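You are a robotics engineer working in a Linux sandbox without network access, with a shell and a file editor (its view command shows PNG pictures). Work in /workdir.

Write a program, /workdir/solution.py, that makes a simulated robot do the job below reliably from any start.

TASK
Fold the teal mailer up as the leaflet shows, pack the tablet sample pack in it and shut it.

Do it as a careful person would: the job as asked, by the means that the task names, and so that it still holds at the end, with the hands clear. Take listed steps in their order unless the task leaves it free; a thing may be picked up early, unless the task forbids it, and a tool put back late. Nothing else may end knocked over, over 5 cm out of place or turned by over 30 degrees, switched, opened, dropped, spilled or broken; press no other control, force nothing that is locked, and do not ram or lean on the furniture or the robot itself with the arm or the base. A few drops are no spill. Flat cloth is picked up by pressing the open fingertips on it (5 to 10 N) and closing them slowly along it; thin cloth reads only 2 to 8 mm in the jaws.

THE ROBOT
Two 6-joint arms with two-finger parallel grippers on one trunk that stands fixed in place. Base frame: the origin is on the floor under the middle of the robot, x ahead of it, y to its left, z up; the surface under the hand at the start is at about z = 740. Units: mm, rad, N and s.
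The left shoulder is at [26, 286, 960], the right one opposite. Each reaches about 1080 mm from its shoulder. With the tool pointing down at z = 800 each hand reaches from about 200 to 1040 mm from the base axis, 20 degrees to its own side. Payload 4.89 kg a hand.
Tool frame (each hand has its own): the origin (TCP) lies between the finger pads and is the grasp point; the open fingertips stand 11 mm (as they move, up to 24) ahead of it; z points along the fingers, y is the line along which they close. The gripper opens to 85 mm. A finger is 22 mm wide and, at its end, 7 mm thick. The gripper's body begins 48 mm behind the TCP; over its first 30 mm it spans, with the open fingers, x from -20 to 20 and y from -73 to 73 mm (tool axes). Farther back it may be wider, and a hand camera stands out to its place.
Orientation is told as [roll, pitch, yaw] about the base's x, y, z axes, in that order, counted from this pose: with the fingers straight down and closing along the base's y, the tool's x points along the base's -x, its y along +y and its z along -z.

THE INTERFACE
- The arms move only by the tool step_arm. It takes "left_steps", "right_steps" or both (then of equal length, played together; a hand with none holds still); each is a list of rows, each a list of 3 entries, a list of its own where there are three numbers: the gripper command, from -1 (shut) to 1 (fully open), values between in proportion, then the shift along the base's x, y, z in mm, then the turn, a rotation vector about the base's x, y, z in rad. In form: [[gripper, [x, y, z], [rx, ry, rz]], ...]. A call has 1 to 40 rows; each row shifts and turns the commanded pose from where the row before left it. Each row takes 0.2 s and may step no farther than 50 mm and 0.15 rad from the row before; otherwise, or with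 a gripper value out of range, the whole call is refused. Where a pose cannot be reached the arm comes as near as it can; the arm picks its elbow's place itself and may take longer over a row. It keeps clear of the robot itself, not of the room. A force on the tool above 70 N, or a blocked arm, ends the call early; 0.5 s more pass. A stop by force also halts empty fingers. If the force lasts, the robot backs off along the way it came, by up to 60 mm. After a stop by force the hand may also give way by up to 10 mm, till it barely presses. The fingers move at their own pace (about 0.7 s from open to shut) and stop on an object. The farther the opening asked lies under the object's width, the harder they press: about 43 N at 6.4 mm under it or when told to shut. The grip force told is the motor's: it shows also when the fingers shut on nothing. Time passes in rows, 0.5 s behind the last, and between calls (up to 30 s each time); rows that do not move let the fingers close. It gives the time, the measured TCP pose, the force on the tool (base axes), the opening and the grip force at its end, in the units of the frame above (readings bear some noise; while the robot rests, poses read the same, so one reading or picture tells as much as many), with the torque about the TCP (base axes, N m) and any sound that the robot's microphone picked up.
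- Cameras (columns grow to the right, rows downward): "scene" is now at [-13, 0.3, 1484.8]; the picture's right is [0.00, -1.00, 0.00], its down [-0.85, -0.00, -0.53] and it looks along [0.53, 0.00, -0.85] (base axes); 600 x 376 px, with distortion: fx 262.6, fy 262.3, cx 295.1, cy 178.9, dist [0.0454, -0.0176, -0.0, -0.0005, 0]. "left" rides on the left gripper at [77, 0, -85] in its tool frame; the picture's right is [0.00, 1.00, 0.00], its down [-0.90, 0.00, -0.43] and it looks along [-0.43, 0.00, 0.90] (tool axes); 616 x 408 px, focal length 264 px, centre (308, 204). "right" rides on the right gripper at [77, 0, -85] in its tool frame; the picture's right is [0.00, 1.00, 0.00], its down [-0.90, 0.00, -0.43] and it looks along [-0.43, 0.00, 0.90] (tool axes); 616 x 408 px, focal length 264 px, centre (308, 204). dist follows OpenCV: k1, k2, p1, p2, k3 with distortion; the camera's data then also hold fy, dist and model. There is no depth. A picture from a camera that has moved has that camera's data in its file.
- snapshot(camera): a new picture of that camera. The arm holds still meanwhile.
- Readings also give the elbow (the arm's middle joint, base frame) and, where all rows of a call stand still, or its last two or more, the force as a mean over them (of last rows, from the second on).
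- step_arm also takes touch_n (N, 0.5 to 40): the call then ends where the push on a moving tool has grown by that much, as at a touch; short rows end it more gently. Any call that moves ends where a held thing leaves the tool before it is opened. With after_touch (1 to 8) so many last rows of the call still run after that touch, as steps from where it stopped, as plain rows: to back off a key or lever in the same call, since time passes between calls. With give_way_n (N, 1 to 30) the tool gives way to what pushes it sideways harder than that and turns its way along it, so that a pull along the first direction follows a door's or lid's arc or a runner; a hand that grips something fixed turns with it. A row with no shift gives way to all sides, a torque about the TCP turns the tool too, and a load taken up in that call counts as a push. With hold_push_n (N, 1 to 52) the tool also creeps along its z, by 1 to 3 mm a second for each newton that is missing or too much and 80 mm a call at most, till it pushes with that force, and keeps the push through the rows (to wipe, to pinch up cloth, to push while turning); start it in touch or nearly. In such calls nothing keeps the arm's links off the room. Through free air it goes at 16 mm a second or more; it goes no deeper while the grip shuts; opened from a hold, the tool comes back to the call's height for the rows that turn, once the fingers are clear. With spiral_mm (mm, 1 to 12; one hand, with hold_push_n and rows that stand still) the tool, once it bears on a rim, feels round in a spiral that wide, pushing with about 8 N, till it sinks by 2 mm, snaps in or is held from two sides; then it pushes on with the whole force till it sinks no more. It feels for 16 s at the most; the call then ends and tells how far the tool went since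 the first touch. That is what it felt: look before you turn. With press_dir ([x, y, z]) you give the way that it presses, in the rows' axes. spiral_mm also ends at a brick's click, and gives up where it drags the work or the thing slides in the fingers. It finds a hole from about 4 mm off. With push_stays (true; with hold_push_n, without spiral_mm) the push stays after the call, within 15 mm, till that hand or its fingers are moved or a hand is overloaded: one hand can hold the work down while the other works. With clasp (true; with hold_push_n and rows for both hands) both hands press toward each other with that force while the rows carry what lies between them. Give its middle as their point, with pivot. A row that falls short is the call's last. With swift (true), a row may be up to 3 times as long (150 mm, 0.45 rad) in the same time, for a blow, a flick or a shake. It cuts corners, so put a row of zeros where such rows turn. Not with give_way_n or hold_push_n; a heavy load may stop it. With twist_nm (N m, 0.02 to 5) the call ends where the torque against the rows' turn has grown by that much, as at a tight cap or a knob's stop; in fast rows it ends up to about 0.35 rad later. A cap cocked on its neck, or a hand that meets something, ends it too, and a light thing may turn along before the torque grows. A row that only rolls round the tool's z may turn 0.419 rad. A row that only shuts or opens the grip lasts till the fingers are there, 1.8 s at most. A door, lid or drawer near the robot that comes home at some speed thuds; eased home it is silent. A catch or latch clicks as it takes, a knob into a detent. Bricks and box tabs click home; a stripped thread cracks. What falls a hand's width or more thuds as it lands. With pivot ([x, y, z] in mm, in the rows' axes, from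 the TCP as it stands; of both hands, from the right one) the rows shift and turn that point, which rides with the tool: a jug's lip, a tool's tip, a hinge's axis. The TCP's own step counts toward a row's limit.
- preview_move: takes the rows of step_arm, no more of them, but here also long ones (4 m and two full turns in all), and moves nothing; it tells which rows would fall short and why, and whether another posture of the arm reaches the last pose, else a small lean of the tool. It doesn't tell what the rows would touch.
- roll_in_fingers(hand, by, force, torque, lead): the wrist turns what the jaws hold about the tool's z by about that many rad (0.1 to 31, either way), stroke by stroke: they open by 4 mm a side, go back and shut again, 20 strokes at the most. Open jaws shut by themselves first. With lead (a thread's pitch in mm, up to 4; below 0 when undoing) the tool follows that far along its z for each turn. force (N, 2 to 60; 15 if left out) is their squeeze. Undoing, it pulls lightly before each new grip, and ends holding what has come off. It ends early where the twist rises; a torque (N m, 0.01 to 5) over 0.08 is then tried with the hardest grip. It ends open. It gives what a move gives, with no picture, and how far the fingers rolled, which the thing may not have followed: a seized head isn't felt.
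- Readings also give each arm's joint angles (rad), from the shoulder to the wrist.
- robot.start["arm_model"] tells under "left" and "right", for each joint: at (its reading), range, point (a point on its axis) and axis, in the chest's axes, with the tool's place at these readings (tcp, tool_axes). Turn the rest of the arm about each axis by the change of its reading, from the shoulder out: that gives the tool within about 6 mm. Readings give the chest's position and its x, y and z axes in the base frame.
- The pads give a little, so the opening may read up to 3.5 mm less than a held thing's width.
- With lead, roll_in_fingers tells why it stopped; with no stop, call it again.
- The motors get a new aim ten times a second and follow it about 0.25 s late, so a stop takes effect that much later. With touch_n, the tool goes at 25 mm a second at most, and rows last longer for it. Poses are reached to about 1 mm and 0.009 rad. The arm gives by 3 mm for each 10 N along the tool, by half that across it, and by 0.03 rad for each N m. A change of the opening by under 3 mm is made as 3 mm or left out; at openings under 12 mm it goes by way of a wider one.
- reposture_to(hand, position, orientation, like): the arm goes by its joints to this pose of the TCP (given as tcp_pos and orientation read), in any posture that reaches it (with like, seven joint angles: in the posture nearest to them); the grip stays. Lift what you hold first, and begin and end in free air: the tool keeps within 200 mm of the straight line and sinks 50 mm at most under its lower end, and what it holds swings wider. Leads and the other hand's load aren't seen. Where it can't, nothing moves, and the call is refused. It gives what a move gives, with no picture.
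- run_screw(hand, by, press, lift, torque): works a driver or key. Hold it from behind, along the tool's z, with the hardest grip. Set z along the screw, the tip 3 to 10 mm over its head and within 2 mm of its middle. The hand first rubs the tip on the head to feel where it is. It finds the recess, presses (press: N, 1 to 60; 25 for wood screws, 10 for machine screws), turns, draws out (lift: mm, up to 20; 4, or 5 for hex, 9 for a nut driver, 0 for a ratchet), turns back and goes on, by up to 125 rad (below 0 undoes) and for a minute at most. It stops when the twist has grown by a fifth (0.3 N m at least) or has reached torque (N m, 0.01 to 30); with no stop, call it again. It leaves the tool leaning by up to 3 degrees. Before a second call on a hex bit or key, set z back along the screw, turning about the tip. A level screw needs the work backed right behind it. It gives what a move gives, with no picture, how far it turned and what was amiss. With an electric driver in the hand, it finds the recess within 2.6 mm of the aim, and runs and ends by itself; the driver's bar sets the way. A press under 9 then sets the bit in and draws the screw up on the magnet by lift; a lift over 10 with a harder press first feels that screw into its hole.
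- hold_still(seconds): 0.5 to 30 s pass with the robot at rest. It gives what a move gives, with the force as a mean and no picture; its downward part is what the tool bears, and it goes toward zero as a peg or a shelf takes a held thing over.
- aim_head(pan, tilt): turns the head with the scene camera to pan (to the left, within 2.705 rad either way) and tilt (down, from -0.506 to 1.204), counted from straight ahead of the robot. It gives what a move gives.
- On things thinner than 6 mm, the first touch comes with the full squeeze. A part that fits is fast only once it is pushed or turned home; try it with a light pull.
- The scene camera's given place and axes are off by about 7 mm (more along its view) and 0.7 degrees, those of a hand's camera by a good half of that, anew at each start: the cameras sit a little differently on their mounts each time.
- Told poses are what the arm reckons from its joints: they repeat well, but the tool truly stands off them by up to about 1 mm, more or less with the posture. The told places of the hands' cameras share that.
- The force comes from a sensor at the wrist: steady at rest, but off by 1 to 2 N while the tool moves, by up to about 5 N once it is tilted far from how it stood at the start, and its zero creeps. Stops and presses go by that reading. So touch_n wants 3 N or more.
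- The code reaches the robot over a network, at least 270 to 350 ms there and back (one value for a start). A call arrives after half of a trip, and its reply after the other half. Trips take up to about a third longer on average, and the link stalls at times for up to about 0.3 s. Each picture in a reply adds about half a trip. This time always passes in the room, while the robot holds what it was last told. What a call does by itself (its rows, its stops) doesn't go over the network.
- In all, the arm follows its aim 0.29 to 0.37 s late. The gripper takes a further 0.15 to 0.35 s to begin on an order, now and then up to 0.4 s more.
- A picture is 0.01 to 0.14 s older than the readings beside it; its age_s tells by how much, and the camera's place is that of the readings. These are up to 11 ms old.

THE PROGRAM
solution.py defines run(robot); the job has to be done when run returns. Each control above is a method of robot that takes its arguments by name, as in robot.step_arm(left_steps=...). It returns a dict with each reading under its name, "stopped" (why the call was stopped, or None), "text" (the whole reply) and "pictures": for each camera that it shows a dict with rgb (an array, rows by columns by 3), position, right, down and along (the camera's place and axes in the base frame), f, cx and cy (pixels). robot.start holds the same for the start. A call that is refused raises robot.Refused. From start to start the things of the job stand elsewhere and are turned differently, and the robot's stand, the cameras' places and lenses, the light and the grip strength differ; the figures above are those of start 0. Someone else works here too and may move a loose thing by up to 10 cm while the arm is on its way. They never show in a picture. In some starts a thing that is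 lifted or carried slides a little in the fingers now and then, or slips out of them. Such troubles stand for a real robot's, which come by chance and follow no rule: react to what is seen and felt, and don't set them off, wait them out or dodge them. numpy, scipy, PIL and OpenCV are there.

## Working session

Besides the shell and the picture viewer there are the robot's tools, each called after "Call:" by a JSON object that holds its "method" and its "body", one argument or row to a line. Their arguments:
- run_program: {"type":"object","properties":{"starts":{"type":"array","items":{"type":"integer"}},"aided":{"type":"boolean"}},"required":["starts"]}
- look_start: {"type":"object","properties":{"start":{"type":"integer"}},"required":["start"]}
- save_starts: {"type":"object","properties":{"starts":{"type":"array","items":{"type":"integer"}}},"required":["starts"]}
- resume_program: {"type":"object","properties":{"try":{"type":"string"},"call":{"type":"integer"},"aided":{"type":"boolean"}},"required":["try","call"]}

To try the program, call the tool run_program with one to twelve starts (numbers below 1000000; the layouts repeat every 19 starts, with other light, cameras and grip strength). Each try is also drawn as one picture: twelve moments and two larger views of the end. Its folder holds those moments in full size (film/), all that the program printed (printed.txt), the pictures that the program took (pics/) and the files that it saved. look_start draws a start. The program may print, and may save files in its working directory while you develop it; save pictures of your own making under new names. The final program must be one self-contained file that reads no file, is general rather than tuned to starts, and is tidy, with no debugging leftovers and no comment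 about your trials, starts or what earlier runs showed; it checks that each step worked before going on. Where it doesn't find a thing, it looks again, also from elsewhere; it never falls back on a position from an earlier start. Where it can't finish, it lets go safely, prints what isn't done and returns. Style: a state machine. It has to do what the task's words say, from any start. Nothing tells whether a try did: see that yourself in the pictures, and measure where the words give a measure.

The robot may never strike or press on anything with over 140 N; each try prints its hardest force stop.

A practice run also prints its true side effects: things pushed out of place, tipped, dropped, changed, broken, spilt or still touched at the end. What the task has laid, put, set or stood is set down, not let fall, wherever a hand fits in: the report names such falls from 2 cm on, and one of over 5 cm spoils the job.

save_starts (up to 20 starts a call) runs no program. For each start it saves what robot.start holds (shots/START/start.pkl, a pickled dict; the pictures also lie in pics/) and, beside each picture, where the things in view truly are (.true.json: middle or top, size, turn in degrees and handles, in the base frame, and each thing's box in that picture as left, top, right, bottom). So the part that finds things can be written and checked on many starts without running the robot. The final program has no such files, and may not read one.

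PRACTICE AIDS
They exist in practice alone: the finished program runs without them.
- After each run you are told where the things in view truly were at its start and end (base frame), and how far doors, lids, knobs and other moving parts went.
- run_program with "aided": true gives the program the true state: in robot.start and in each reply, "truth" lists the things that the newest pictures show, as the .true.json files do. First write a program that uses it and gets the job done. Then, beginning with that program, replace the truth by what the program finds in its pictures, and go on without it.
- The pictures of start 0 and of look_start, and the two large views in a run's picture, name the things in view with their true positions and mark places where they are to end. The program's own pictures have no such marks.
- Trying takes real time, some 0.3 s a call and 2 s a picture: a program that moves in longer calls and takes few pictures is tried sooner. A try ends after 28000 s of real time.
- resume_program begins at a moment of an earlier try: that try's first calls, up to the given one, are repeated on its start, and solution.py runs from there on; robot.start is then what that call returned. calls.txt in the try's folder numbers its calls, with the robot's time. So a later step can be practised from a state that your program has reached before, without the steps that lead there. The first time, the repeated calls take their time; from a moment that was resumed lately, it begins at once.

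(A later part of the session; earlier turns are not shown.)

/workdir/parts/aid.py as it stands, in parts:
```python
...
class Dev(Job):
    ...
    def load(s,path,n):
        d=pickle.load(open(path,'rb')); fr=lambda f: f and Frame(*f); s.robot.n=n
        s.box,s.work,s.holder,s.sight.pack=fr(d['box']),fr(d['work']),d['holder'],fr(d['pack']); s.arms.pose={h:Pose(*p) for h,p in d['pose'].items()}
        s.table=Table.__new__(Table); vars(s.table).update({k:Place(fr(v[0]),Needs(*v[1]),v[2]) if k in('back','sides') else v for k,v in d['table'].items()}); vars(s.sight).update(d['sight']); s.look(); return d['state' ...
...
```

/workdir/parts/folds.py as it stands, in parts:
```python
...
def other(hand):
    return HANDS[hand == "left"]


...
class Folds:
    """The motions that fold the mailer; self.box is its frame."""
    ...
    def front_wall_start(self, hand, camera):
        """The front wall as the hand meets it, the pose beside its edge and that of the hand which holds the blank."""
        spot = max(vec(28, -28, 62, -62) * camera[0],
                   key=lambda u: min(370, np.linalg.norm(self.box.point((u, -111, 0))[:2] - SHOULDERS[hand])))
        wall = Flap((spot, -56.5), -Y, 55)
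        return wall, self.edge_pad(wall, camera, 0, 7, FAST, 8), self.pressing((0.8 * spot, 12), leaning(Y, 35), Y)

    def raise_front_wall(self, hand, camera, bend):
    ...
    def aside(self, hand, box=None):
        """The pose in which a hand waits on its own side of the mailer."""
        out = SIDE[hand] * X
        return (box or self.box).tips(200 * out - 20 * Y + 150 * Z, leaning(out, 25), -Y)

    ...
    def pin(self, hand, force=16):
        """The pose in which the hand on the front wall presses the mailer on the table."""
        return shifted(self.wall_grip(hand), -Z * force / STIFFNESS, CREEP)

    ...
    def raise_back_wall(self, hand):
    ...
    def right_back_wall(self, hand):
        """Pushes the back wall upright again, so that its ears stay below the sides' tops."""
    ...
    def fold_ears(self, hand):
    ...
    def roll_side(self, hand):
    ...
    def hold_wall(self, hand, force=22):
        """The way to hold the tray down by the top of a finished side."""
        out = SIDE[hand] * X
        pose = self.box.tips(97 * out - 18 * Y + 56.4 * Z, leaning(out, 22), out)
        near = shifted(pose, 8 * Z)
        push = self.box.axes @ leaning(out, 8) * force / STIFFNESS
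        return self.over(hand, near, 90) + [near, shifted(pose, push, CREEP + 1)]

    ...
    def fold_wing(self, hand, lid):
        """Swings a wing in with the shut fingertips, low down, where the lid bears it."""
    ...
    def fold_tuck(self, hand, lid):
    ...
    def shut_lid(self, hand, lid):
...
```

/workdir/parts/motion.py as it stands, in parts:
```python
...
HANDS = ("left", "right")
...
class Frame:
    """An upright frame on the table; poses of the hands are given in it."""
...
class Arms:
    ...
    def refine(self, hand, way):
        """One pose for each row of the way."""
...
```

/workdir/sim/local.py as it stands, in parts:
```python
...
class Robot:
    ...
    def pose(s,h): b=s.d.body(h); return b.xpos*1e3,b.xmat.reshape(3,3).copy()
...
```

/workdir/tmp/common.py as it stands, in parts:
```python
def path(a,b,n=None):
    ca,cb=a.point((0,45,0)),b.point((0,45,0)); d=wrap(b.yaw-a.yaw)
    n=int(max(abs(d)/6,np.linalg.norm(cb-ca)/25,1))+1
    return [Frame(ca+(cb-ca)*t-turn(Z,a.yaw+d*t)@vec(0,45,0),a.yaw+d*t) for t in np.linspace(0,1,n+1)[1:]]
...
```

```bash
cd /workdir; sed -n 1,75p sim/local.py; cat sim/world.py
```

```text
"""Local stand-in for the robot: mailer + two floating grippers, arms checked kinematically."""
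import re, numpy as np, mujoco, cv2, pickle, copy
from scipy.spatial.transform import Rotation as Rot
R0=np.diag([-1.,1.,-1.])
ARM=pickle.load(open('/workdir/shots/0/start.pkl','rb'))['arm_model']
T=2.8
def panels():
    P={}
    rect=lambda a,b,c,d:[(a,c),(b,c),(b,d),(a,d)]
    P['base']=(None,(0,0),(1,0),rect(-93,93,-56.5,56.5),0)
    P['front wall']=('base',(0,-56.5),(-1,0),rect(-90,90,-111.5,-56.5),180)
    P['back wall']=('base',(0,56.5),(1,0),rect(-90,90,56.5,111.5),180)
    P['lid']=('back wall',(0,111.5),(1,0),rect(-82,82,111.5,221),164)
    P['tuck flap']=('lid',(0,221),(1,0),[(-77,221),(77,221),(77,248),(71,262),(57,268),(-57,268),(-71,262),(-77,248)],154)
    for n,s in(('right',1),('left',-1)):
        m=lambda L:[(s*a,b) for a,b in L]
        for w,t in(('front',-1),('back',1)):
            P[f'{n} {w} ear']=(w+' wall',(s*90,0),(0,-s),[(s*a,t*b) for a,b in[(90,59),(141,59),(141,94),(116,108),(90,109)]],50)
        P[n+' lid wing']=('lid',(s*82,0),(0,-s),m([(82,113),(102,124),(118,141),(126,161),(126,199),(82,215)]),102)
        P[n+' outer wall']=('base',(s*93,0),(0,-s),m(rect(93,148,-57,57)),113)
        P[n+' wall top']=(n+' outer wall',(s*148,0),(0,-s),m(rect(148,155,-53,53)),106)
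        P[n+' inner wall']=(n+' wall top',(s*155,0),(0,-s),m([(155,-52),(206.5,-50.5),(206.5,50.5),(155,52)]),104)
    return P
PAN=panels()
def S(v,k=1e-3): return ' '.join('%.6g'%(x*k) for x in np.ravel(v))
def xml(mu_card=.3,extra=''):
    A=[];B=[];EQ=[];ACT=[];EX=[]
    def mesh(name,v): A.append(f'<mesh name="{name}" vertex="{S(v)}"/>'); return name
    def prism(poly,h): return [(x,a,b) for a,b in poly for x in(-h,h)]
    def panel(n):
        par,o,ax,poly,L=PAN[n]; po=PAN[par][1] if par else (0,0)
        p=np.array(poly,float)-o; area=cv2.contourArea(p.astype('f4'))
        s=f'<body name="{n}" pos="{S([o[0]-po[0],o[1]-po[1],0])}">'
        s+=f'<joint name="{n}" axis="{ax[0]} {ax[1]} 0" damping="{1.5e-5*L}" armature="2e-5" frictionloss="{L/180*.006}"/>' if par else '<freejoint name="base"/>'
        att=f'name="{n}" mass="{area*4.5e-7}" friction="{mu_card}" rgba=".15 .62 .6 1" contype="1" conaffinity="15"'
        if len(poly)==4 and 'inner' not in n: s+=f'<geom type="box" pos="{S([*p.mean(0),0])}" size="{S([*np.ptp(p,axis=0)/2,T/2])}" {att}/>'
        else: s+=f'<geom type="mesh" mesh="{mesh(n,[(a,b,z) for a,b in p for z in(-T/2,T/2)])}" {att}/>'
        for c in PAN:
            if PAN[c][0]==n: s+=panel(c)
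        return s+'</body>'
    B.append(panel('base'))
    ring=lambda r,z:[(r*np.cos(a),r*np.sin(a),z) for a in np.arange(12)*np.pi/6]
    box=lambda x,y,z:[(a*x,b*y,z) for a in(-1,1) for b in(-1,1)]
    mesh('gbase',np.array(ring(37.5,-4)+ring(37.5,35)+box(30,40,50)+box(20,38,62)+box(15,20,76))-[0,0,138.5])
    mesh('spring',prism([(-4,4),(4,-4),(41,40),(33,48),(-4,-4),(41,48)],19.5))
    mesh('foll',prism([(-22,2),(-22,12),(-18.5,23),(-16,23),(5,3),(5,-4),(-3,-5),(-18,0)],13.5))
    mesh('coup',prism([(-6,-4),(6,-4),(12,50),(0,53)],9))
    mesh('driv',prism([(-7,-7),(-7,7),(36,2),(36,-10)],11))
    for h,bit in(('left',2),('right',4)):
        G=f'contype="{bit}" conaffinity="{15-bit}" rgba=".25 .25 .28 1" friction=".3"'
        s=f'<body name="{h}" gravcomp="1"><inertial pos="0 0 0" mass="2" diaginertia=".01 .01 .01"/>'
        for i,ax in enumerate(np.eye(3)): s+=f'<joint name="{h}{i}" type="slide" axis="{S(ax,1)}" stiffness="2700" damping="270"/>'
        s+=f'<joint name="{h}b" type="ball" stiffness="33" damping="3.3"/><body gravcomp="1"><geom name="{h} body" type="mesh" mesh="gbase" mass=".01" {G}/>'
        s+=f'<geom name="{h} camera" type="box" pos=".081 0 -.098" euler="0 -.445 0" size=".021 .021 .012" mass=".01" {G}/><geom name="{h} bracket" type="box" pos=".055 0 -.128" size=".035 .015 .008" mass=".01" {G}/></body>'
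        for f,e in(('a',0),('b',np.pi)):
            J='armature=".002" damping=".05"'; n=h+f
            s+=f'''<body euler="0 0 {e}" pos="0 0 -.1385"><body gravcomp="1" pos="0 .0132 .0609"><joint name="{n}s" axis="1 0 0" range="0 .797" limited="true" solreflimit=".004 1" solimplimit=".99 .999 .001" {J}/><geom name="{n} link" type="mesh" mesh="spring" mass=".02" {G}/>
<body gravcomp="1" pos="0 .055 .0375"><joint name="{n}f" axis="1 0 0" pos="0 -.018 .0065" {J}/><geom name="{n} follower" type="mesh" mesh="foll" mass=".02" pos="0 0 0" {G}/>
<geom name="{n} pad" type="box" pos="0 -.0245 .03227" size=".011 .001 .01875" mass=".003" priority="1" condim="4" {G.replace('friction=".3"','friction=".7 .003"').replace('.25 .25 .28','.6 .6 .6')}/>
<geom name="{n} finger" type="box" pos="0 -.021 .03222" size=".011 .0025 .0187" mass=".003" {G}/></body></body>
<body gravcomp="1" pos="0 .0306 .0549"><joint name="{n}d" axis="1 0 0" {J}/><geom name="{n} driver" type="mesh" mesh="driv" mass=".01" {G}/>
<body gravcomp="1" pos="0 .0315 -.0041"><joint name="{n}c" axis="1 0 0" {J}/><geom name="{n} coupler" type="mesh" mesh="coup" mass=".01" {G}/></body></body></body>'''
            E='solref=".004 1" solimp=".99 .999 .001"'
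            EQ+=[f'<joint joint1="{n}f" joint2="{n}s" polycoef="0 -1 0 0 0" {E}/>',f'<joint joint1="{n}d" joint2="{n}s" {E}/>',f'<joint joint1="{n}c" joint2="{n}s" polycoef="0 0 0 0 0" {E}/>']
        EQ.append(f'<joint joint1="{h}as" joint2="{h}bs" {E}/>')
        ACT.append(f'<position name="{h}" joint="{h}as" kp="80" kv="2" forcerange="-4.8 4.8"/>')
        B.append(s+'</body>')
        for i,r in enumerate(RAD): B.append(f'<body name="{h}L{i}" mocap="true"><geom name="{h}L{i}" type="capsule" size="{r/1e3} {LEN[i]/2e3}" contype="0" conaffinity="0" group="{int(i<2)}" rgba=".8 .8 .85 1"/></body>')
    B.append('<body name="pack"><freejoint name="pack"/><geom name="pack" type="box" size=".055 .026 .014" mass=".11" friction=".4" contype="8" conaffinity="15" rgba=".2 .3 .9 1"/></body>')
    return f'''<mujoco><compiler angle="radian"/><option timestep=".001" integrator="implicitfast" cone="elliptic" impratio="10" noslip_iterations="4"><flag multiccd="enable"/></option>
<default><geom solref=".004 1" solimp=".95 .99 .001"/></default><asset>{''.join(A)}</asset><worldbody><geom name="table" type="plane" pos="0 0 .74" size="2 2 .1" friction=".45" contype="8" conaffinity="15" rgba=".85 .68 .45 1"/>{''.join(B)}{extra}</worldbody>
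<equality>{''.join(EQ)}</equality><actuator>{''.join(ACT)}</actuator></mujoco>'''
RAD=[58,44,42,42,40]; LEN=[425,392,150,100,90]
def fk(h,q):
    a=ARM[h]; R=np.eye(3); t=np.zeros(3); pts=[];ax=[]
import sys,json,pickle,time; sys.path[:0]=['/workdir/sim','/workdir/parts']
import local; from local import mujoco, S as SS
from job import *
np.set_printoptions(precision=1,suppress=True,linewidth=200)
LEAF={0:((725,64),(775,-361)),1:((692,94),(689,-328)),2:((714,92),(728,-347)),3:((690,295),(1015,45)),4:((656,94),(683,-333)),5:((711,61),(769,-361)),6:((694,56),(783,-361)),7:((819,125),(819,-314)),8:((728,69),(725,-356)),9:((650,92),(728,-328)),10:((775,56),(781,-375)),11:((789,292),(781,-139)),12:((822,183),(828,-239)),13:((714,-75),(733,-494)),14:((678,47),(675,-378)),15:((769,-97),(733,-522)),16:((719,131),(756,-303)),17:((669,72),(675,-353)),18:((744,-56),(744,-486))}
class World(local.Robot):
    def __init__(s,n,seed=0,shift=(0,0,0)):
        st=pickle.load(open(f'/workdir/shots/{n}/start.pkl','rb')); T={}
        for c in CAMERAS: T.update({t['name']:t for t in json.load(open(f'/workdir/shots/{n}/pics/000_{c}.true.json'))['things']})
        m,k=T['teal mailer'],T['tablet sample pack']; s.scene={a:b for a,b in st['pictures']['scene'].items() if a not in('dist','rgb')}
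        sg=Sight(None); v=View('scene',st['pictures']['scene'],sg.mounts[0]); sg.calibrate([v]); d=vec(*m['centre'][:2],0)-vec(*sg.state[:2],0); pk=sg.find_pack(v,740)
        tex=v.from_above(740).clip(0,255).astype('u1'); hole=cv2.dilate(v.shadow(sg.model.faces(sg.state)+[pack_corners(pk)],740),disc(15))
        tex=cv2.inpaint(tex,hole,3,cv2.INPAINT_TELEA); s.tex=cv2.warpAffine(tex,np.array([[1,0,d[0]/CELL],[0,1,d[1]/CELL]]),tex.shape[1::-1])
        ex=''
        def box(name,c,size,yaw=0,lean=0):
            q=Rotation.from_euler('ZY',[yaw,lean],degrees=True); return f'<geom name="OBS {name}" type="box" pos="{SS(vec(*c)+q.apply([0,0,size[2]/2]))}" size="{SS(vec(*size)/2)}" quat="{SS(np.roll(q.as_quat(),1),1)}" contype="0" conaffinity="0" group="2"/>'
        a,b=np.array(LEAF[n%19],float); ex+=box('leaflet',(*((a+b)/2+d[:2]),740),(2,430,265),np.degrees(np.arctan2(*(a-b)[::-1]))-90,15)
        if 'yellow plug' in T:
            x,y,_=T['yellow plug']['centre']; ex+=box('plate',(x+105,y-150,740),(140,390,5))+box('rig',(x+105,y-170,740),(90,330,95))+box('plugs',(x-60,y-150,740),(140,345,14))+box('sign',(x+235,y-200,740),(2,310,220),0,15)
        ex+=box('platform',(-100,0,700),(520,1200,95))
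        super().__init__(vec(*m['centre'][:2])+shift[:2],m['yaw']+shift[2],(*k['centre'][:2],k['yaw']),extra=ex)
        for h in HANDS:
            s.p[h]=vec(*st[h+'_tcp_pos']); s.aim(h,s.p[h],local.R0); a=s.m.joint(h+'0').qposadr[0]; s.d.qpos[a:a+7]=s.m.qpos_spring[a:a+7]; s.q[h]=vec(*st[h+'_joint angles'])
        s.tick(.1); s.start=s.reply(); s.mounts=(np.random.default_rng(n+seed).normal(size=18)*Sight.MOUNT_SPREAD*.6).reshape(3,6); s.check(); s.notes={}
    def aim_head(s,pan,tilt): return s.reply()
    def snapshot(s,camera):
        m,d=s.m,s.d
        if camera=='scene': p=dict(s.scene); W,H=600,376
        else:
            t,R=s.pose(camera); p=dict(position=t+R@[77,0,-85],right=R@[0,1,0],down=R@unit([-.9026,0,-.4305]),along=R@unit([-.4305,0,.9026]),f=264.5,cx=308,cy=204); W,H=616,408
        p['rgb']=np.zeros((H,W,3)); v=View(camera,p,s.mounts[CAMERAS.index(camera)]); R=v.told[1]@turn(v.mount[3:],1); eye=v.eye
        a,b=np.meshgrid((np.arange(W)-v.centre[0])/v.focal[0],(np.arange(H)-v.centre[1])/v.focal[1]); V=np.dstack([a,b,a*0+1])@R.T
        P=eye+V*((740-eye[2])/np.minimum(V[...,2:],-.01)); im=cv2.remap(s.tex,on_grid(P).astype('f4'),None,1,borderValue=(120,85,45)).astype('f4')
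        def hull(i):
            c=m.geom_aabb[i,:3]+m.geom_aabb[i,3:]*np.array([(x,y,z) for x in(-1,1) for y in(-1,1) for z in(-1,1)]); return v.project((d.geom_xpos[i]+c@d.geom_xmat[i].reshape(3,3).T)*1e3)
        mask=cv2.dilate(painted(im.shape,[hull(i) for i,n in enumerate(s.N) if n in local.PAN or n=='pack']),np.ones((15,15),'u1'))>0
        U=V[mask]/np.linalg.norm(V[mask],axis=1)[:,None]; N=len(U)
        if N:
            g=np.zeros(N,np.int32); t=np.zeros(N); n=np.zeros(N*3); o=eye+R[:,2]*(8 if camera!='scene' else 0)*0
            if camera!='scene': own=m.geom(camera+' camera').id; m.geom_group[own]=3
            mujoco.mj_multiRay(m,d,o/1e3,U.ravel(),np.array([1,0,0,0,0,0],'u1'),1,-1,g,t,n,N,10); n=n.reshape(-1,3)
            if camera!='scene': m.geom_group[own]=0
            card=np.array([x in local.PAN for x in s.N])[g]; face=abs((d.geom_xmat[g].reshape(-1,3,3).transpose(0,2,1)@n[...,None])[...,0])
            face=abs((d.xmat[m.geom_bodyid[g]].reshape(-1,3,3)[:,:,2]*n).sum(1))>.7
            col=np.where(card[:,None],np.where(face[:,None],vec(45,160,155)*(.5+.5*abs(n[:,2:])),vec(110,80,50)),vec(25,20,18))
            col[g==m.geom('pack').id]=(70,100,190); col[g<=0]=im[mask][g<=0]; im[mask]=col
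        p['rgb']=cv2.GaussianBlur(im,(0,0),.7).clip(0,255).astype('u1'); s.last=p['rgb']; s.tick(.3)
        return {'pictures':{camera:p}}
SH={'front':'F','back':'B','lid':'lid','tuck':'tuck','front wall':'F','back wall':'B','tuck flap':'tuck'}
def short(n): return SH.get(n) or n[0].upper()+''.join(w[0] for w in n.split()[1:])
TN={'front':'front wall','back':'back wall','tuck':'tuck flap','lid':'lid'}
for h in HANDS:
    for a,b in(('front ear',)*2,('back ear',)*2,('wing','lid wing'),('outer','outer wall'),('top','wall top'),('inner','inner wall')): TN[h+' '+a]=h+' '+b
class DevSight(Sight):
    verbose=1
    def note(s,st,found,missing,tag):
        r=s.robot; t=r.reply()['truth'][-2]; A=r.angles(); e=Frame(st[:3],st[3]).local(t['centre'])[:2]
        bad=' '.join('%s %.0f/%.0f'%(short(n),a,A[TN[n]]) for n,a in zip(s.model.names[1:],st[4:]) if abs(a-A[TN[n]])>4)
        if s.verbose>1 or (s.verbose and (bad or abs(e).max()>1 or missing>.1*found)): print('      see',tag,e,round(wrap(t['yaw']-st[3]),1),found,missing,bad)
class Dev(Job):
    verbose=0; stop=None; keep=None
    def __init__(s,r): super().__init__(r); s.sight=DevSight(r)
    def log(s,tag):
        r=s.robot; t=r.reply()['truth'][-2]
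        if tag[0]=='=' and s.keep: s.keep(s,tag)
        if s.box and (s.verbose or tag[0] in '=T' or tag[:4] in('work','marg','insi')):
            print('%5.1f %-9s'%(r.d.time,tag),*['%s%s'%(h[0],np.round(r.force(h)@s.box.axes).astype(int).tolist()) for h in HANDS if s.verbose],*([np.round(s.box.local(t['centre']),1).tolist(),round(wrap(t['yaw']-s.box.yaw),1),' '.join('%s=%.0f'%(short(k),v) for k,v in r.angles().items() if abs(v)>1)] if s.verbose else []))
        if not s.verbose: r.notes={k:v for k,v in r.notes.items() if re.search('OBS|HANDS|UNREACH|margin|singular|L[0-9]|camera|pack',k[1])}
        if r.notes and not s.verbose: print('      before',tag,end='')
        r.report(); r.tag=tag
        if tag==s.stop: raise KeyboardInterrupt
if __name__=='__main__':
    for n in eval(sys.argv[1]):
        print('#### layout',n); t=time.time(); r=World(n); j=Dev(r); j.verbose=int(sys.argv[2]); j.stop=sys.argv[3] if sys.argv[3:] else None
        try: j.run()
        except KeyboardInterrupt: pass
        print('sim %.0f real %.0f peak %.0f'%(r.d.time,time.time()-t,r.peak),flush=True)
```

```bash
cd /workdir; sed -n 75,228p sim/local.py | cut -c1-260; python - <<'EOF'
import pickle,numpy as np
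A=pickle.load(open('/workdir/shots/0/start.pkl','rb'))['arm_model']['right']
print(A)
EOF
```

```text
    a=ARM[h]; R=np.eye(3); t=np.zeros(3); pts=[];ax=[]
    for i in range(7):
        p=np.array(a['point'][i]); w=np.array(a['axis'][i]); pts.append(R@p+t+[0,0,960]); ax.append(R@w)
        if i==2: continue
        Q=cv2.Rodrigues(w/np.linalg.norm(w)*(q[i]-a['at'][i]))[0]; t=R@(p-Q@p)+t; R=R@Q
    return R@a['tcp']+t+[0,0,960],R@np.array(a['tool_axes']).T,np.array(pts),np.array(ax)
def ik(h,q,p,R):
    q=np.array(q,float); lim=np.array(ARM[h]['range'])
    for _ in range(40):
        p1,R1,pts,ax=fk(h,q); e=np.r_[(p-p1)/300,cv2.Rodrigues(R@R1.T)[0].ravel()]
        if np.abs(e).max()<2e-4: break
        J=np.hstack([np.cross(ax,p1-pts)/300,ax]).T
        dq=J.T@np.linalg.solve(J@J.T+1e-4*np.eye(6),e); q=np.clip(q+dq*min(1,.3/np.abs(dq).max()),lim[:,0],lim[:,1])
    return q,np.abs(e).max()*300
def links(h,q):
    p,R,P,ax=fk(h,q); n=(P[5]-P[4])/127
    el=P[4]+(P[3]-P[4])-n*((P[3]-P[4])@n)
    z=R[:,2]
    return [(P[1],P[3]),(el,P[4]),(P[4],P[5]+n*23),(P[5],P[6]-z*100),(P[6]-z*120,P[6]-z*30)]
ENV=([0,13,17,22,45,87,110,133,160,200],[0,.215,.275,.29,.26,.21,.17,.155,.14,.12])
class Refused(Exception): pass
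class Robot:
    Refused=Refused
    def __init__(s,c=(420,-60),yaw=-90,pack=(420,330,0),mu=.3,stiff=1.,extra=''):
        s.m=mujoco.MjModel.from_xml_string(xml(mu,extra)); s.d=mujoco.MjData(s.m); m,d=s.m,s.d
        s.names=[n for n in PAN if n!='base']; s.j=np.array([m.joint(n).id for n in s.names]); s.qa=m.jnt_qposadr[s.j]
        s.L=np.array([PAN[n][4]/180*stiff for n in s.names]); s.mx=np.zeros(len(s.j)); s.mn=s.mx.copy(); s.creep=s.mx.copy(); s.lock=set()
        qz=lambda a:[np.cos(np.radians(a)/2),0,0,np.sin(np.radians(a)/2)]
        d.joint('base').qpos=[c[0]/1e3,c[1]/1e3,.7414,*qz(yaw)]; d.joint('pack').qpos=[pack[0]/1e3,pack[1]/1e3,.754,*qz(pack[2])]
        s.p={};s.R={};s.g={};s.w={};s.q={}
        for h in('left','right'):
            s.q[h]=np.array(ARM[h]['at']); s.p[h],R,_,_=fk(h,s.q[h]); s.R[h]=R0.copy(); s.g[h]=1; s.w[h]=85.; s.aim(h,s.p[h],R0)
            a=m.joint(h+'0').qposadr[0]; d.qpos[a:a+7]=m.qpos_spring[a:a+7]
        s.frames=[];s.notes={};s.film=0;s.touch={};s.peak=0;s.tag='';s.tick(.1); s.start=s.reply()
    def aim(s,h,p,R):
        a=s.m.joint(h+'0').qposadr[0]; s.m.qpos_spring[a:a+3]=p/1e3; q=np.zeros(4); mujoco.mju_mat2Quat(q,R.ravel()); s.m.qpos_spring[a+3:a+7]=q
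    def pose(s,h): b=s.d.body(h); return b.xpos*1e3,b.xmat.reshape(3,3).copy()
    def force(s,h):
        a=s.m.joint(h+'0').dofadr[0]; return s.d.qfrc_constraint[a:a+3].copy()
    def angles(s): return dict(zip(s.names,np.degrees(s.d.qpos[s.qa])))
    def tick(s,dt):
        m,d=s.m,s.d
        for _ in range(int(round(dt/.01))):
            th=np.degrees(d.qpos[s.qa]); s.mx=np.maximum(s.mx,th); s.mn=np.minimum(s.mn,th)
            big=np.maximum(np.maximum(s.mx,-s.mn),13); rest=.565*(np.maximum(s.mx-13,0)-np.maximum(-s.mn-13,0))
            k=np.interp(big,*ENV)/np.radians(big-.565*(big-13))*s.L
            s.creep+=np.maximum(.66*(th-13)-rest-s.creep,0)*.01/3*(th>13); s.creep=np.minimum(s.creep,np.maximum(.66*(s.mx-13)-rest,0)); rest=rest+s.creep
            for n in('left','right'):
                ii=[s.names.index(f'{n} {w}') for w in('outer wall','wall top','inner wall')]
                if n not in s.lock and th[ii].sum()>255:
                    b=d.body(n+' inner wall'); sg=1 if n=='right' else -1
                    tip=d.body('base').xmat.reshape(3,3).T@(b.xpos+b.xmat.reshape(3,3)@[sg*.0545,0,0]-d.body('base').xpos)*1e3
                    if abs(abs(tip[0])-86)<2 and tip[2]<2: s.lock.add(n); s.heard='click, click'
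                if n in s.lock: k[ii]=5; rest[ii]=90
            i=s.names.index('lid')
            if th[i]>87: k[i]=1; rest[i]=90
            m.jnt_stiffness[s.j]=k; m.qpos_spring[s.qa]=np.radians(rest)
            for h in s.g:
                s.w[h]+=np.clip((s.g[h]+1)*42.5-s.w[h],-1.3,1.3); w=s.w[h]-6*(s.w[h]<.1)
                d.actuator(h).ctrl=np.arcsin(37/57.49)-np.arcsin((w/2-5.7)/57.49)
            mujoco.mj_step(m,d,10)
    def note(s,key,val):
        key=(s.tag,key); s.notes[key]=min(s.notes.get(key,1e9),val)
    def check(s):
        m,d=s.m,s.d
        for h in s.g:
            s.q[h],e=ik(h,s.q[h],s.p[h],s.R[h]); lim=np.array(ARM[h]['range'])
            if e>1: s.note(h+' UNREACHABLE',-e)
            for i in(0,1,3,4,5,6):
                g=np.degrees(min(s.q[h][i]-lim[i,0],lim[i,1]-s.q[h][i]))
                if g<8: s.note(f'{h} joint{i} margin',g)
            if abs(np.sin(s.q[h][5]))<.25: s.note(h+' wrist singular',abs(np.sin(s.q[h][5])))
            for i,(a,b) in enumerate(links(h,s.q[h])):
                k=m.body(f'{h}L{i}').mocapid[0]; d.mocap_pos[k]=(a+b)/2e3; q=np.zeros(4); mujoco.mju_quatZ2Vec(q,b-a); d.mocap_quat[k]=q
        if not hasattr(s,'pairs'):
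            N=[m.geom(i).name for i in range(m.ngeom)]; s.N=N
            hand=lambda h:[i for i,n in enumerate(N) if n.startswith(h) and n not in PAN]
            other=[i for i,n in enumerate(N) if n in PAN or n in('table','pack') or n.startswith('OBS')]
            s.pairs=np.array([(a,b) for a in hand('left') for b in hand('right')]+[(a,b) for h in s.g for a in hand(h) if 'pad' not in N[a] and 'finger' not in N[a] for b in other]+[(a,b) for b in other if N[b].startswith('OBS') for a,n in enumerate(N) if n in
        a,b=s.pairs.T; near=np.linalg.norm(d.geom_xpos[a]-d.geom_xpos[b],axis=1)<m.geom_rbound[a]+m.geom_rbound[b]+.025
        near|=(b==0)&(d.geom_xpos[a,2]-m.geom_rbound[a]<.76)
        for a,b in s.pairs[near]:
            g=mujoco.mj_geomDistance(m,d,a,b,.03,None)*1e3; both=s.N[b].startswith('right') and s.N[b] not in PAN
            if g<(20 if both or 'OBS' in s.N[b] or 'L' in s.N[a] else 8 if 'camera' in s.N[a] else 2.5) and g!=0: s.note('HANDS' if both else f"{re.sub('(left|right)[ab]? ?',lambda k:k.group(1)[0]+' ',s.N[a])} | {s.N[b]}",g)
        if getattr(s,'trace',0): print('     %.1f'%d.time,' '.join('%s=%.0f'%(k,v) for k,v in s.angles().items() if k in s.trace),{k:v for k,v in s.contacts().items() if 'table' not in k and 'base' not in k})
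        if s.film and d.time>=s.film_t: s.film_t+=s.film; s.shot()
    def shot(s,view=None): s.frames.append(s.render(*(view or s.view)))
    def render(s,az,el,dist=650,at=(0,0,60),W=400,H=300,f=620):
        m,d=s.m,s.d; B=d.body('base'); R=B.xmat.reshape(3,3); az=np.radians(az)+np.arctan2(R[1,0],R[0,0]); el=np.radians(el)
        z=-np.array([np.cos(az)*np.cos(el),np.sin(az)*np.cos(el),np.sin(el)]); x=np.cross(z,[0,0,1.]); x/=np.linalg.norm(x); y=np.cross(z,x)
        o=B.xpos+R@at/1e3-z*dist/1e3; u,v=np.meshgrid(np.arange(W)-W/2,np.arange(H)-H/2)
        V=u[...,None]*x+v[...,None]*y+f*z; V/=np.linalg.norm(V,axis=2,keepdims=True)
        g=np.zeros(W*H,np.int32); t=np.zeros(W*H); n=np.zeros(W*H*3)
        mujoco.mj_multiRay(m,d,o,V.ravel(),np.array([1,0,0,0,0,0],"u1"),1,-1,g,t,n,W*H,10)
        n=n.reshape(-1,3); im=(m.geom_rgba[g,2::-1]*(.55+.45*np.abs(n@(np.array([.2,.35,.6])-z*.6))).clip(0,1.1)[:,None]*255).clip(0,255).reshape(H,W,3); g=g.reshape(H,W); im[g<0]=230
        im[1:,1:][(g[1:,1:]!=g[:-1,1:])|(g[1:,1:]!=g[1:,:-1])]*=.5
        im=im.astype('u1'); cv2.putText(im,'%.1f %s'%(d.time,s.tag),(4,14),0,.45,(0,0,200),1); return im
    def record(s,dt,*view): s.film=dt; s.film_t=s.d.time; s.view=view
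    def save(s,name='/workdir/tmp/a.png',cols=4):
        F=s.frames+[s.frames[0]*0]*(-len(s.frames)%cols); cv2.imwrite(name,np.vstack([np.hstack(F[i:i+cols]) for i in range(0,len(F),cols)])); s.frames=[]
    def report(s):
        if s.notes: print('   !','; '.join('%s %.1f'%(k[1],v) for k,v in s.notes.items()))
        s.notes={}
    def contacts(s):
        out={};f=np.zeros(6)
        for i,c in enumerate(s.d.contact):
            mujoco.mj_contactForce(s.m,s.d,i,f); k=s.m.geom(c.geom1).name+'|'+s.m.geom(c.geom2).name; out[k]=out.get(k,0)+f[0]
        return {k:round(float(v),1) for k,v in out.items() if v>.3}
    def step_arm(s,left_steps=None,right_steps=None,touch_n=None,swift=False,**kw):
        rows={h:r for h,r in(('left',left_steps),('right',right_steps)) if r}; stop=None
        n=len(next(iter(rows.values()))); assert 1<=n<=40 and all(len(r)==n for r in rows.values())
        f0={h:s.force(h) for h in rows}
        for i in range(n):
            sub=10
            for h,r in rows.items():
                g,dp,rv=r[i]; assert abs(g)<=1 and np.linalg.norm(dp)<=50.001*(1+2*swift) and np.linalg.norm(rv)<=.15001*(1+2*swift),r[i]; s.g[h]=g
                if touch_n: sub=max(sub,int(np.linalg.norm(dp)/.5))
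            for k in range(sub):
                for h,r in rows.items():
                    s.p[h]=s.p[h]+np.array(r[i][1])/sub; s.R[h]=cv2.Rodrigues(np.array(r[i][2],float)/sub)[0]@s.R[h]; s.aim(h,s.p[h],s.R[h])
                s.tick(.02)
                for h in rows:
                    F=s.force(h); s.peak=max(s.peak,np.linalg.norm(F))
                    if touch_n and np.linalg.norm(rows[h][i][1])>0 and np.linalg.norm(F-f0[h])>touch_n: stop=f'stopped in row {i+1} ({h} hand): touch'
                if stop: break
            s.check()
            if stop:
                for h in s.g: s.p[h],s.R[h]=s.pose(h); s.aim(h,s.p[h],s.R[h])
                break
        s.tick(.7); s.check(); return s.reply(stop)
    def hold_still(s,seconds): s.tick(seconds); s.check(); return s.reply()
    def snapshot(s,camera): return s.reply()
    def reply(s,stop=None):
        d=s.d; r={'t':round(d.time,1),'stopped':stop,'text':'','pictures':{},'arm_model':ARM,'chest position':[0,0,960.],'chest axes':np.eye(3).tolist()}
        if getattr(s,'heard',0): r['heard']=s.heard; s.heard=0
        for h in s.g:
            p,R=s.pose(h); q=d.joint(h+'as').qpos[0]
            r.update({h+'_tcp_pos':p,h+'_orientation':Rot.from_matrix(R@R0.T).as_euler('xyz'),h+'_contact_force':s.force(h),h+'_gripper_width':round(2*(5.7+57.49*np.sin(np.arcsin(37/57.49)-q)),1),h+'_joint angles':s.q[h].tolist()})
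        r['truth']=[{'name':'teal mailer '+n,'now':round(float(a),1)} for n,a in s.angles().items()]
        for n,b in(('teal mailer','base'),('tablet sample pack','pack')):
            R=d.body(b).xmat.reshape(3,3); r['truth'].append({'name':n,'centre':np.round(d.body(b).xpos*1e3,1).tolist(),'yaw':round(float(np.degrees(np.arctan2(R[1,0],R[0,0]))),1),'tilt':round(float(np.degrees(np.arccos(min(1,R[2,2])))),1)})
        return r
    def preset(s,ang):
        """Puts creases at rest at these angles, as after a fold and a long hold."""
        for n,a in ang.items():
            i=s.names.index(n); s.mx[i]=a/.65+13; s.creep[i]=a-.565*a/.65; s.d.qpos[s.qa[i]]=np.radians(a)
        s.tick(.3); s.start=s.reply()
if __name__=='__main__':
    import time; r=Robot(); t=time.time()
    r.step_arm(left_steps=[[-1,[-20,0,-15],[0,0,0]]]*10,right_steps=[[1,[-15,30,-15],[0,0,.1]]]*10); print(time.time()-t,r.reply()['left_gripper_width']); t=time.time()
    for v in((-90,20,900),(0,10,900),(-120,40,1300)): r.shot(v)
    print(time.time()-t); r.save(cols=3); r.report()
    for h in r.g: print(h,r.pose(h)[0],r.d.geom(h+'a pad').xpos*1e3)
{'at': [-0.22759, 0.048, 0.0, 1.92702, 1.97379, 1.57062, -0.22759], 'range': [[-2.96706, 2.96706], [-1.65806, 1.95477], [0.0, 0.0], [0.03491, 2.86234], [-1.15192, 4.76475], [-2.96706, 2.96706], [-3.05433, 3.05433]], 'point': [[60.0, -420.0, 0.0], [91.1, -285.6, 0.0], [91.1, -285.6, 0.0], [81.4, -417.8, 424.5], [432.5, -499.1, 270.4], [461.2, -375.4, 270.4], [558.5, -397.9, 170.2]], 'axis': [[0.0, 0.0, 1.0], [0.2257, 0.9742, 0.0], [0.0, 0.0, 0.0], [0.2257, 0.9742, 0.0], [-0.2257, -0.9742, 0.0], [-0.9742, 0.2257, 0.0011], [-0.0011, 0.0004, -1.0]], 'slides': [False, False, False, False, False, False, False], 'tcp': [558.4, -397.9, 28.2], 'tool_axes': [[-1.0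, 0.0001, 0.0011], [0.0001, 1.0, 0.0004], [-0.0011, 0.0004, -1.0]]}
```

```bash
cd /workdir; cat > sim/wrists.py <<'EOF'
import sys; sys.path[:0]=['/workdir/sim','/workdir/parts']
from job import *
class Rob:
    start={h+k:v for h in HANDS for k,v in(('_orientation',[0,0,0]),('_tcp_pos',[0,0,200]),('_gripper_width',3),('_contact_force',[0,0,10]))}
class A(Arms):
    def move(s,ways,holding=None):
        for h,w in ways.items():
            for p in s.refine(h,w): s.rec[h].append(p.tcp-242*p.axes[:,2]); s.pose[h]=p
    def wait(s,t): pass
    def measured(s,h): return s.pose[h] if hasattr(s,'pose') else super().measured(h)
    def width(s,h): return 3 if not getattr(s,'pk',0) else 50
f=Folds(A(Rob)); f.box=Frame((0,0,0),0)
def stage(name,fn,init):
    f.arms.pose=init(); f.arms.rec={h:[] for h in HANDS}; fn()
    for h,P in f.arms.rec.items():
        if P:
            P=np.array(P); H=cv2.convexHull(P[:,:2].astype('f4'),returnPoints=False).ravel(); Q=cv2.approxPolyDP(P[H,:2].astype('f4'),15,True)[:,0]
            print(name,h,[tuple(P[np.linalg.norm(P[:,:2]-q,axis=1).argmin()].round().astype(int).tolist()) for q in Q])
asd=lambda:{h:f.aside(h) for h in HANDS}
hold=lambda h:(lambda:{h:f.pin(h),other(h):f.aside(other(h))})
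def fw():
    w,b,hh=f.front_wall_start('right',X); return {'right':b,'left':hh}
stage('front',lambda:f.raise_front_wall('right',X,0),fw)
stage('back',lambda:f.raise_back_wall('right'),hold('left'))
stage('ears',lambda:f.fold_ears('right'),hold('left'))
stage('straight',lambda:f.right_back_wall('left'),hold('right'))
stage('side',lambda:f.roll_side('right'),hold('left'))
stage('holdwall',lambda:f.arms.move({'right':f.hold_wall('right')}),asd)
stage('wing',lambda:f.fold_wing('right',0),hold('left'))
stage('tuck',lambda:f.fold_tuck('left',0),asd)
stage('shut',lambda:f.shut_lid('left',-4),asd)
EOF
python sim/wrists.py; grep -h "work " runs/028_start*/log.txt | cut -c1-120
```

```text
front left [(-50, 164, 254)]
front right [(-62, -95, 296), (-62, -195, 276)]
back left [(-36, -56, 292), (-234, 0, 331), (-312, -20, 391), (-119, -70, 309)]
back right [(352, 208, 288), (210, 386, 322), (0, 376, 326), (-20, 316, 262), (-20, 83, 273), (262, -22, 301), (312, -20, 391)]
ears right [(368, -90, 251), (352, 102, 250), (307, 102, 190), (263, 29, 190), (263, -29, 190), (323, -90, 191)]
straight left [(-402, 156, 175), (-334, 17, 353), (-292, 154, 175)]
side left [(-36, -56, 292), (-67, -56, 297)]
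side right [(434, 0, 260), (80, 0, 278)]
holdwall right [(302, -20, 386), (195, -18, 293)]
wing right [(412, 91, 261), (342, 91, 221), (290, 47, 221), (312, -20, 391)]
tuck left [(0, -133, 281), (0, 56, 506), (-312, -20, 437)]
shut left [(0, -207, 278), (0, 201, 426), (-289, -5, 401)]
 12.7 work right [([390.0, -100.0, 739.0], -90.0), ([455.0, -95.0, 739.0], -90.0)] l[-1,0,0] w0 r[1,0,1] w0 [0 0 2] 0 0 
 11.6 work right [([365.0, -65.0, 739.0], -90.0), ([445.0, 45.0, 739.0], -90.0)] l[-1,0,1] w0 r[0,0,0] w0 [ 0 -1  2] 0 0
 11.9 work right [([395.0, -90.0, 739.0], -90.0), ([465.0, -90.0, 739.0], -90.0)] l[-1,0,0] w0 r[0,0,0] w0 [-1  0  2] 1 
 11.9 work right [([425.0, -15.0, 740.0], -90.0), ([495.0, 45.0, 740.0], -90.0)] l[1,1,0] w0 r[0,0,0] w0 [0 0 1] 0 0 
 11.4 work right [([315.0, -95.0, 736.0], -90.0), ([430.0, 0.0, 736.0], -90.0)] l[1,0,2] w0 r[1,-1,0] w0 [-1  0  5] 0 0 
 11.8 work right [([335.0, -65.0, 738.0], -90.0), ([445.0, 45.0, 738.0], -90.0)] l[0,1,0] w0 r[0,-1,0] w0 [1 0 3] 1 0 
```

```bash
cd /workdir; for s in 4 9 10; do grep -B3 "out of reach" runs/028_start$s/texts.txt | grep -E "joint angles|out of reach" | cut -c1-200 | sed 's/hand out of reach, approached as far as the arm can//' | paste - - | head -5; done; for s in 0 1 4 9 10 12; do echo $s $(grep -h "joint angles" runs/028_start$s/texts.txt | tr -d '[],' | awk '{k=$1; if($6>m[k])m[k]=$6} END{for(k in m)print k,m[k]}'); done; grep -h -B5 -A5 "joint angles.*, 2\.[7-8][0-9]*, [0-9]" runs/028_start{0,1,12}/texts.txt | grep -E "joint angles.*, 0.0, 2\.[78]" | head
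```

```text
right_joint angles: [-0.553, -0.689, 0.0, 2.611, 1.682, 1.21, -0.599]	right : row 5 (row 5: the arm would meet the robot's body; short by 3.0 mm and 0.0 rad)
right_joint angles: [-0.295, -0.016, 0.0, 2.784, 2.988, 0.443, -0.546]	right : row 13 (row 13: the arm would meet the robot's body; short by 23.0 mm and 0.052 rad)
right_joint angles: [-0.272, 0.026, 0.0, 2.782, 3.067, 0.44, -0.508]	right : row 13 (row 13: the arm would meet the robot's body; short by 21.0 mm and 0.052 rad)
right_joint angles: [-0.279, 0.014, 0.0, 2.784, 3.04, 0.442, -0.527]	right : row 13 (row 13: the arm would meet the robot's body; short by 21.0 mm and 0.052 rad)
right_joint angles: [-0.286, 0.003, 0.0, 2.787, 3.032, 0.445, -0.527]	right : row 13 (row 13: the arm would meet the robot's body; short by 23.0 mm and 0.052 rad)
right_joint angles: [-0.176, 0.182, 0.0, 2.773, 3.468, 0.482, -0.269]	right : row 13 (row 13: the arm would meet the robot's body; short by 6.0 mm and 0.017 rad)
right_joint angles: [0.456, 0.075, 0.0, 2.786, 3.051, 1.625, -1.297]	right : row 2 (row 2: the arm would meet the robot's body; short by 9.0 mm and 0.07 rad)
right_joint angles: [0.457, 0.073, 0.0, 2.786, 3.047, 1.625, -1.297]	right : row 1 (row 1: the arm would meet the robot's body; short by 9.0 mm and 0.0 rad)
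right_joint angles: [0.447, 0.195, 0.0, 2.784, 3.065, 1.595, -1.293]	right : row 2 (row 2: the arm would meet the robot's body; short by 11.0 mm and 0.035 rad)
right_joint angles: [0.447, 0.195, 0.0, 2.784, 3.065, 1.595, -1.293]	right : row 1 (row 1: the arm would meet the robot's body; short by 10.0 mm and 0.0 rad)
right_joint angles: [0.435, 0.321, 0.0, 2.77, 3.068, 1.564, -1.299]	right : row 2 (row 2: the arm would meet the robot's body; short by 15.0 mm and 0.035 rad)
0 right_joint 2.669 left_joint 2.419
1 right_joint 2.702 left_joint 2.539
4 right_joint 2.787 left_joint 2.592
9 right_joint 2.773 left_joint 2.543
10 right_joint 2.786 left_joint 2.234
12 right_joint 2.443 left_joint 2.412
right_joint angles: [-0.155, 0.241, 0.0, 2.702, 3.512, 0.49, -0.223]
```

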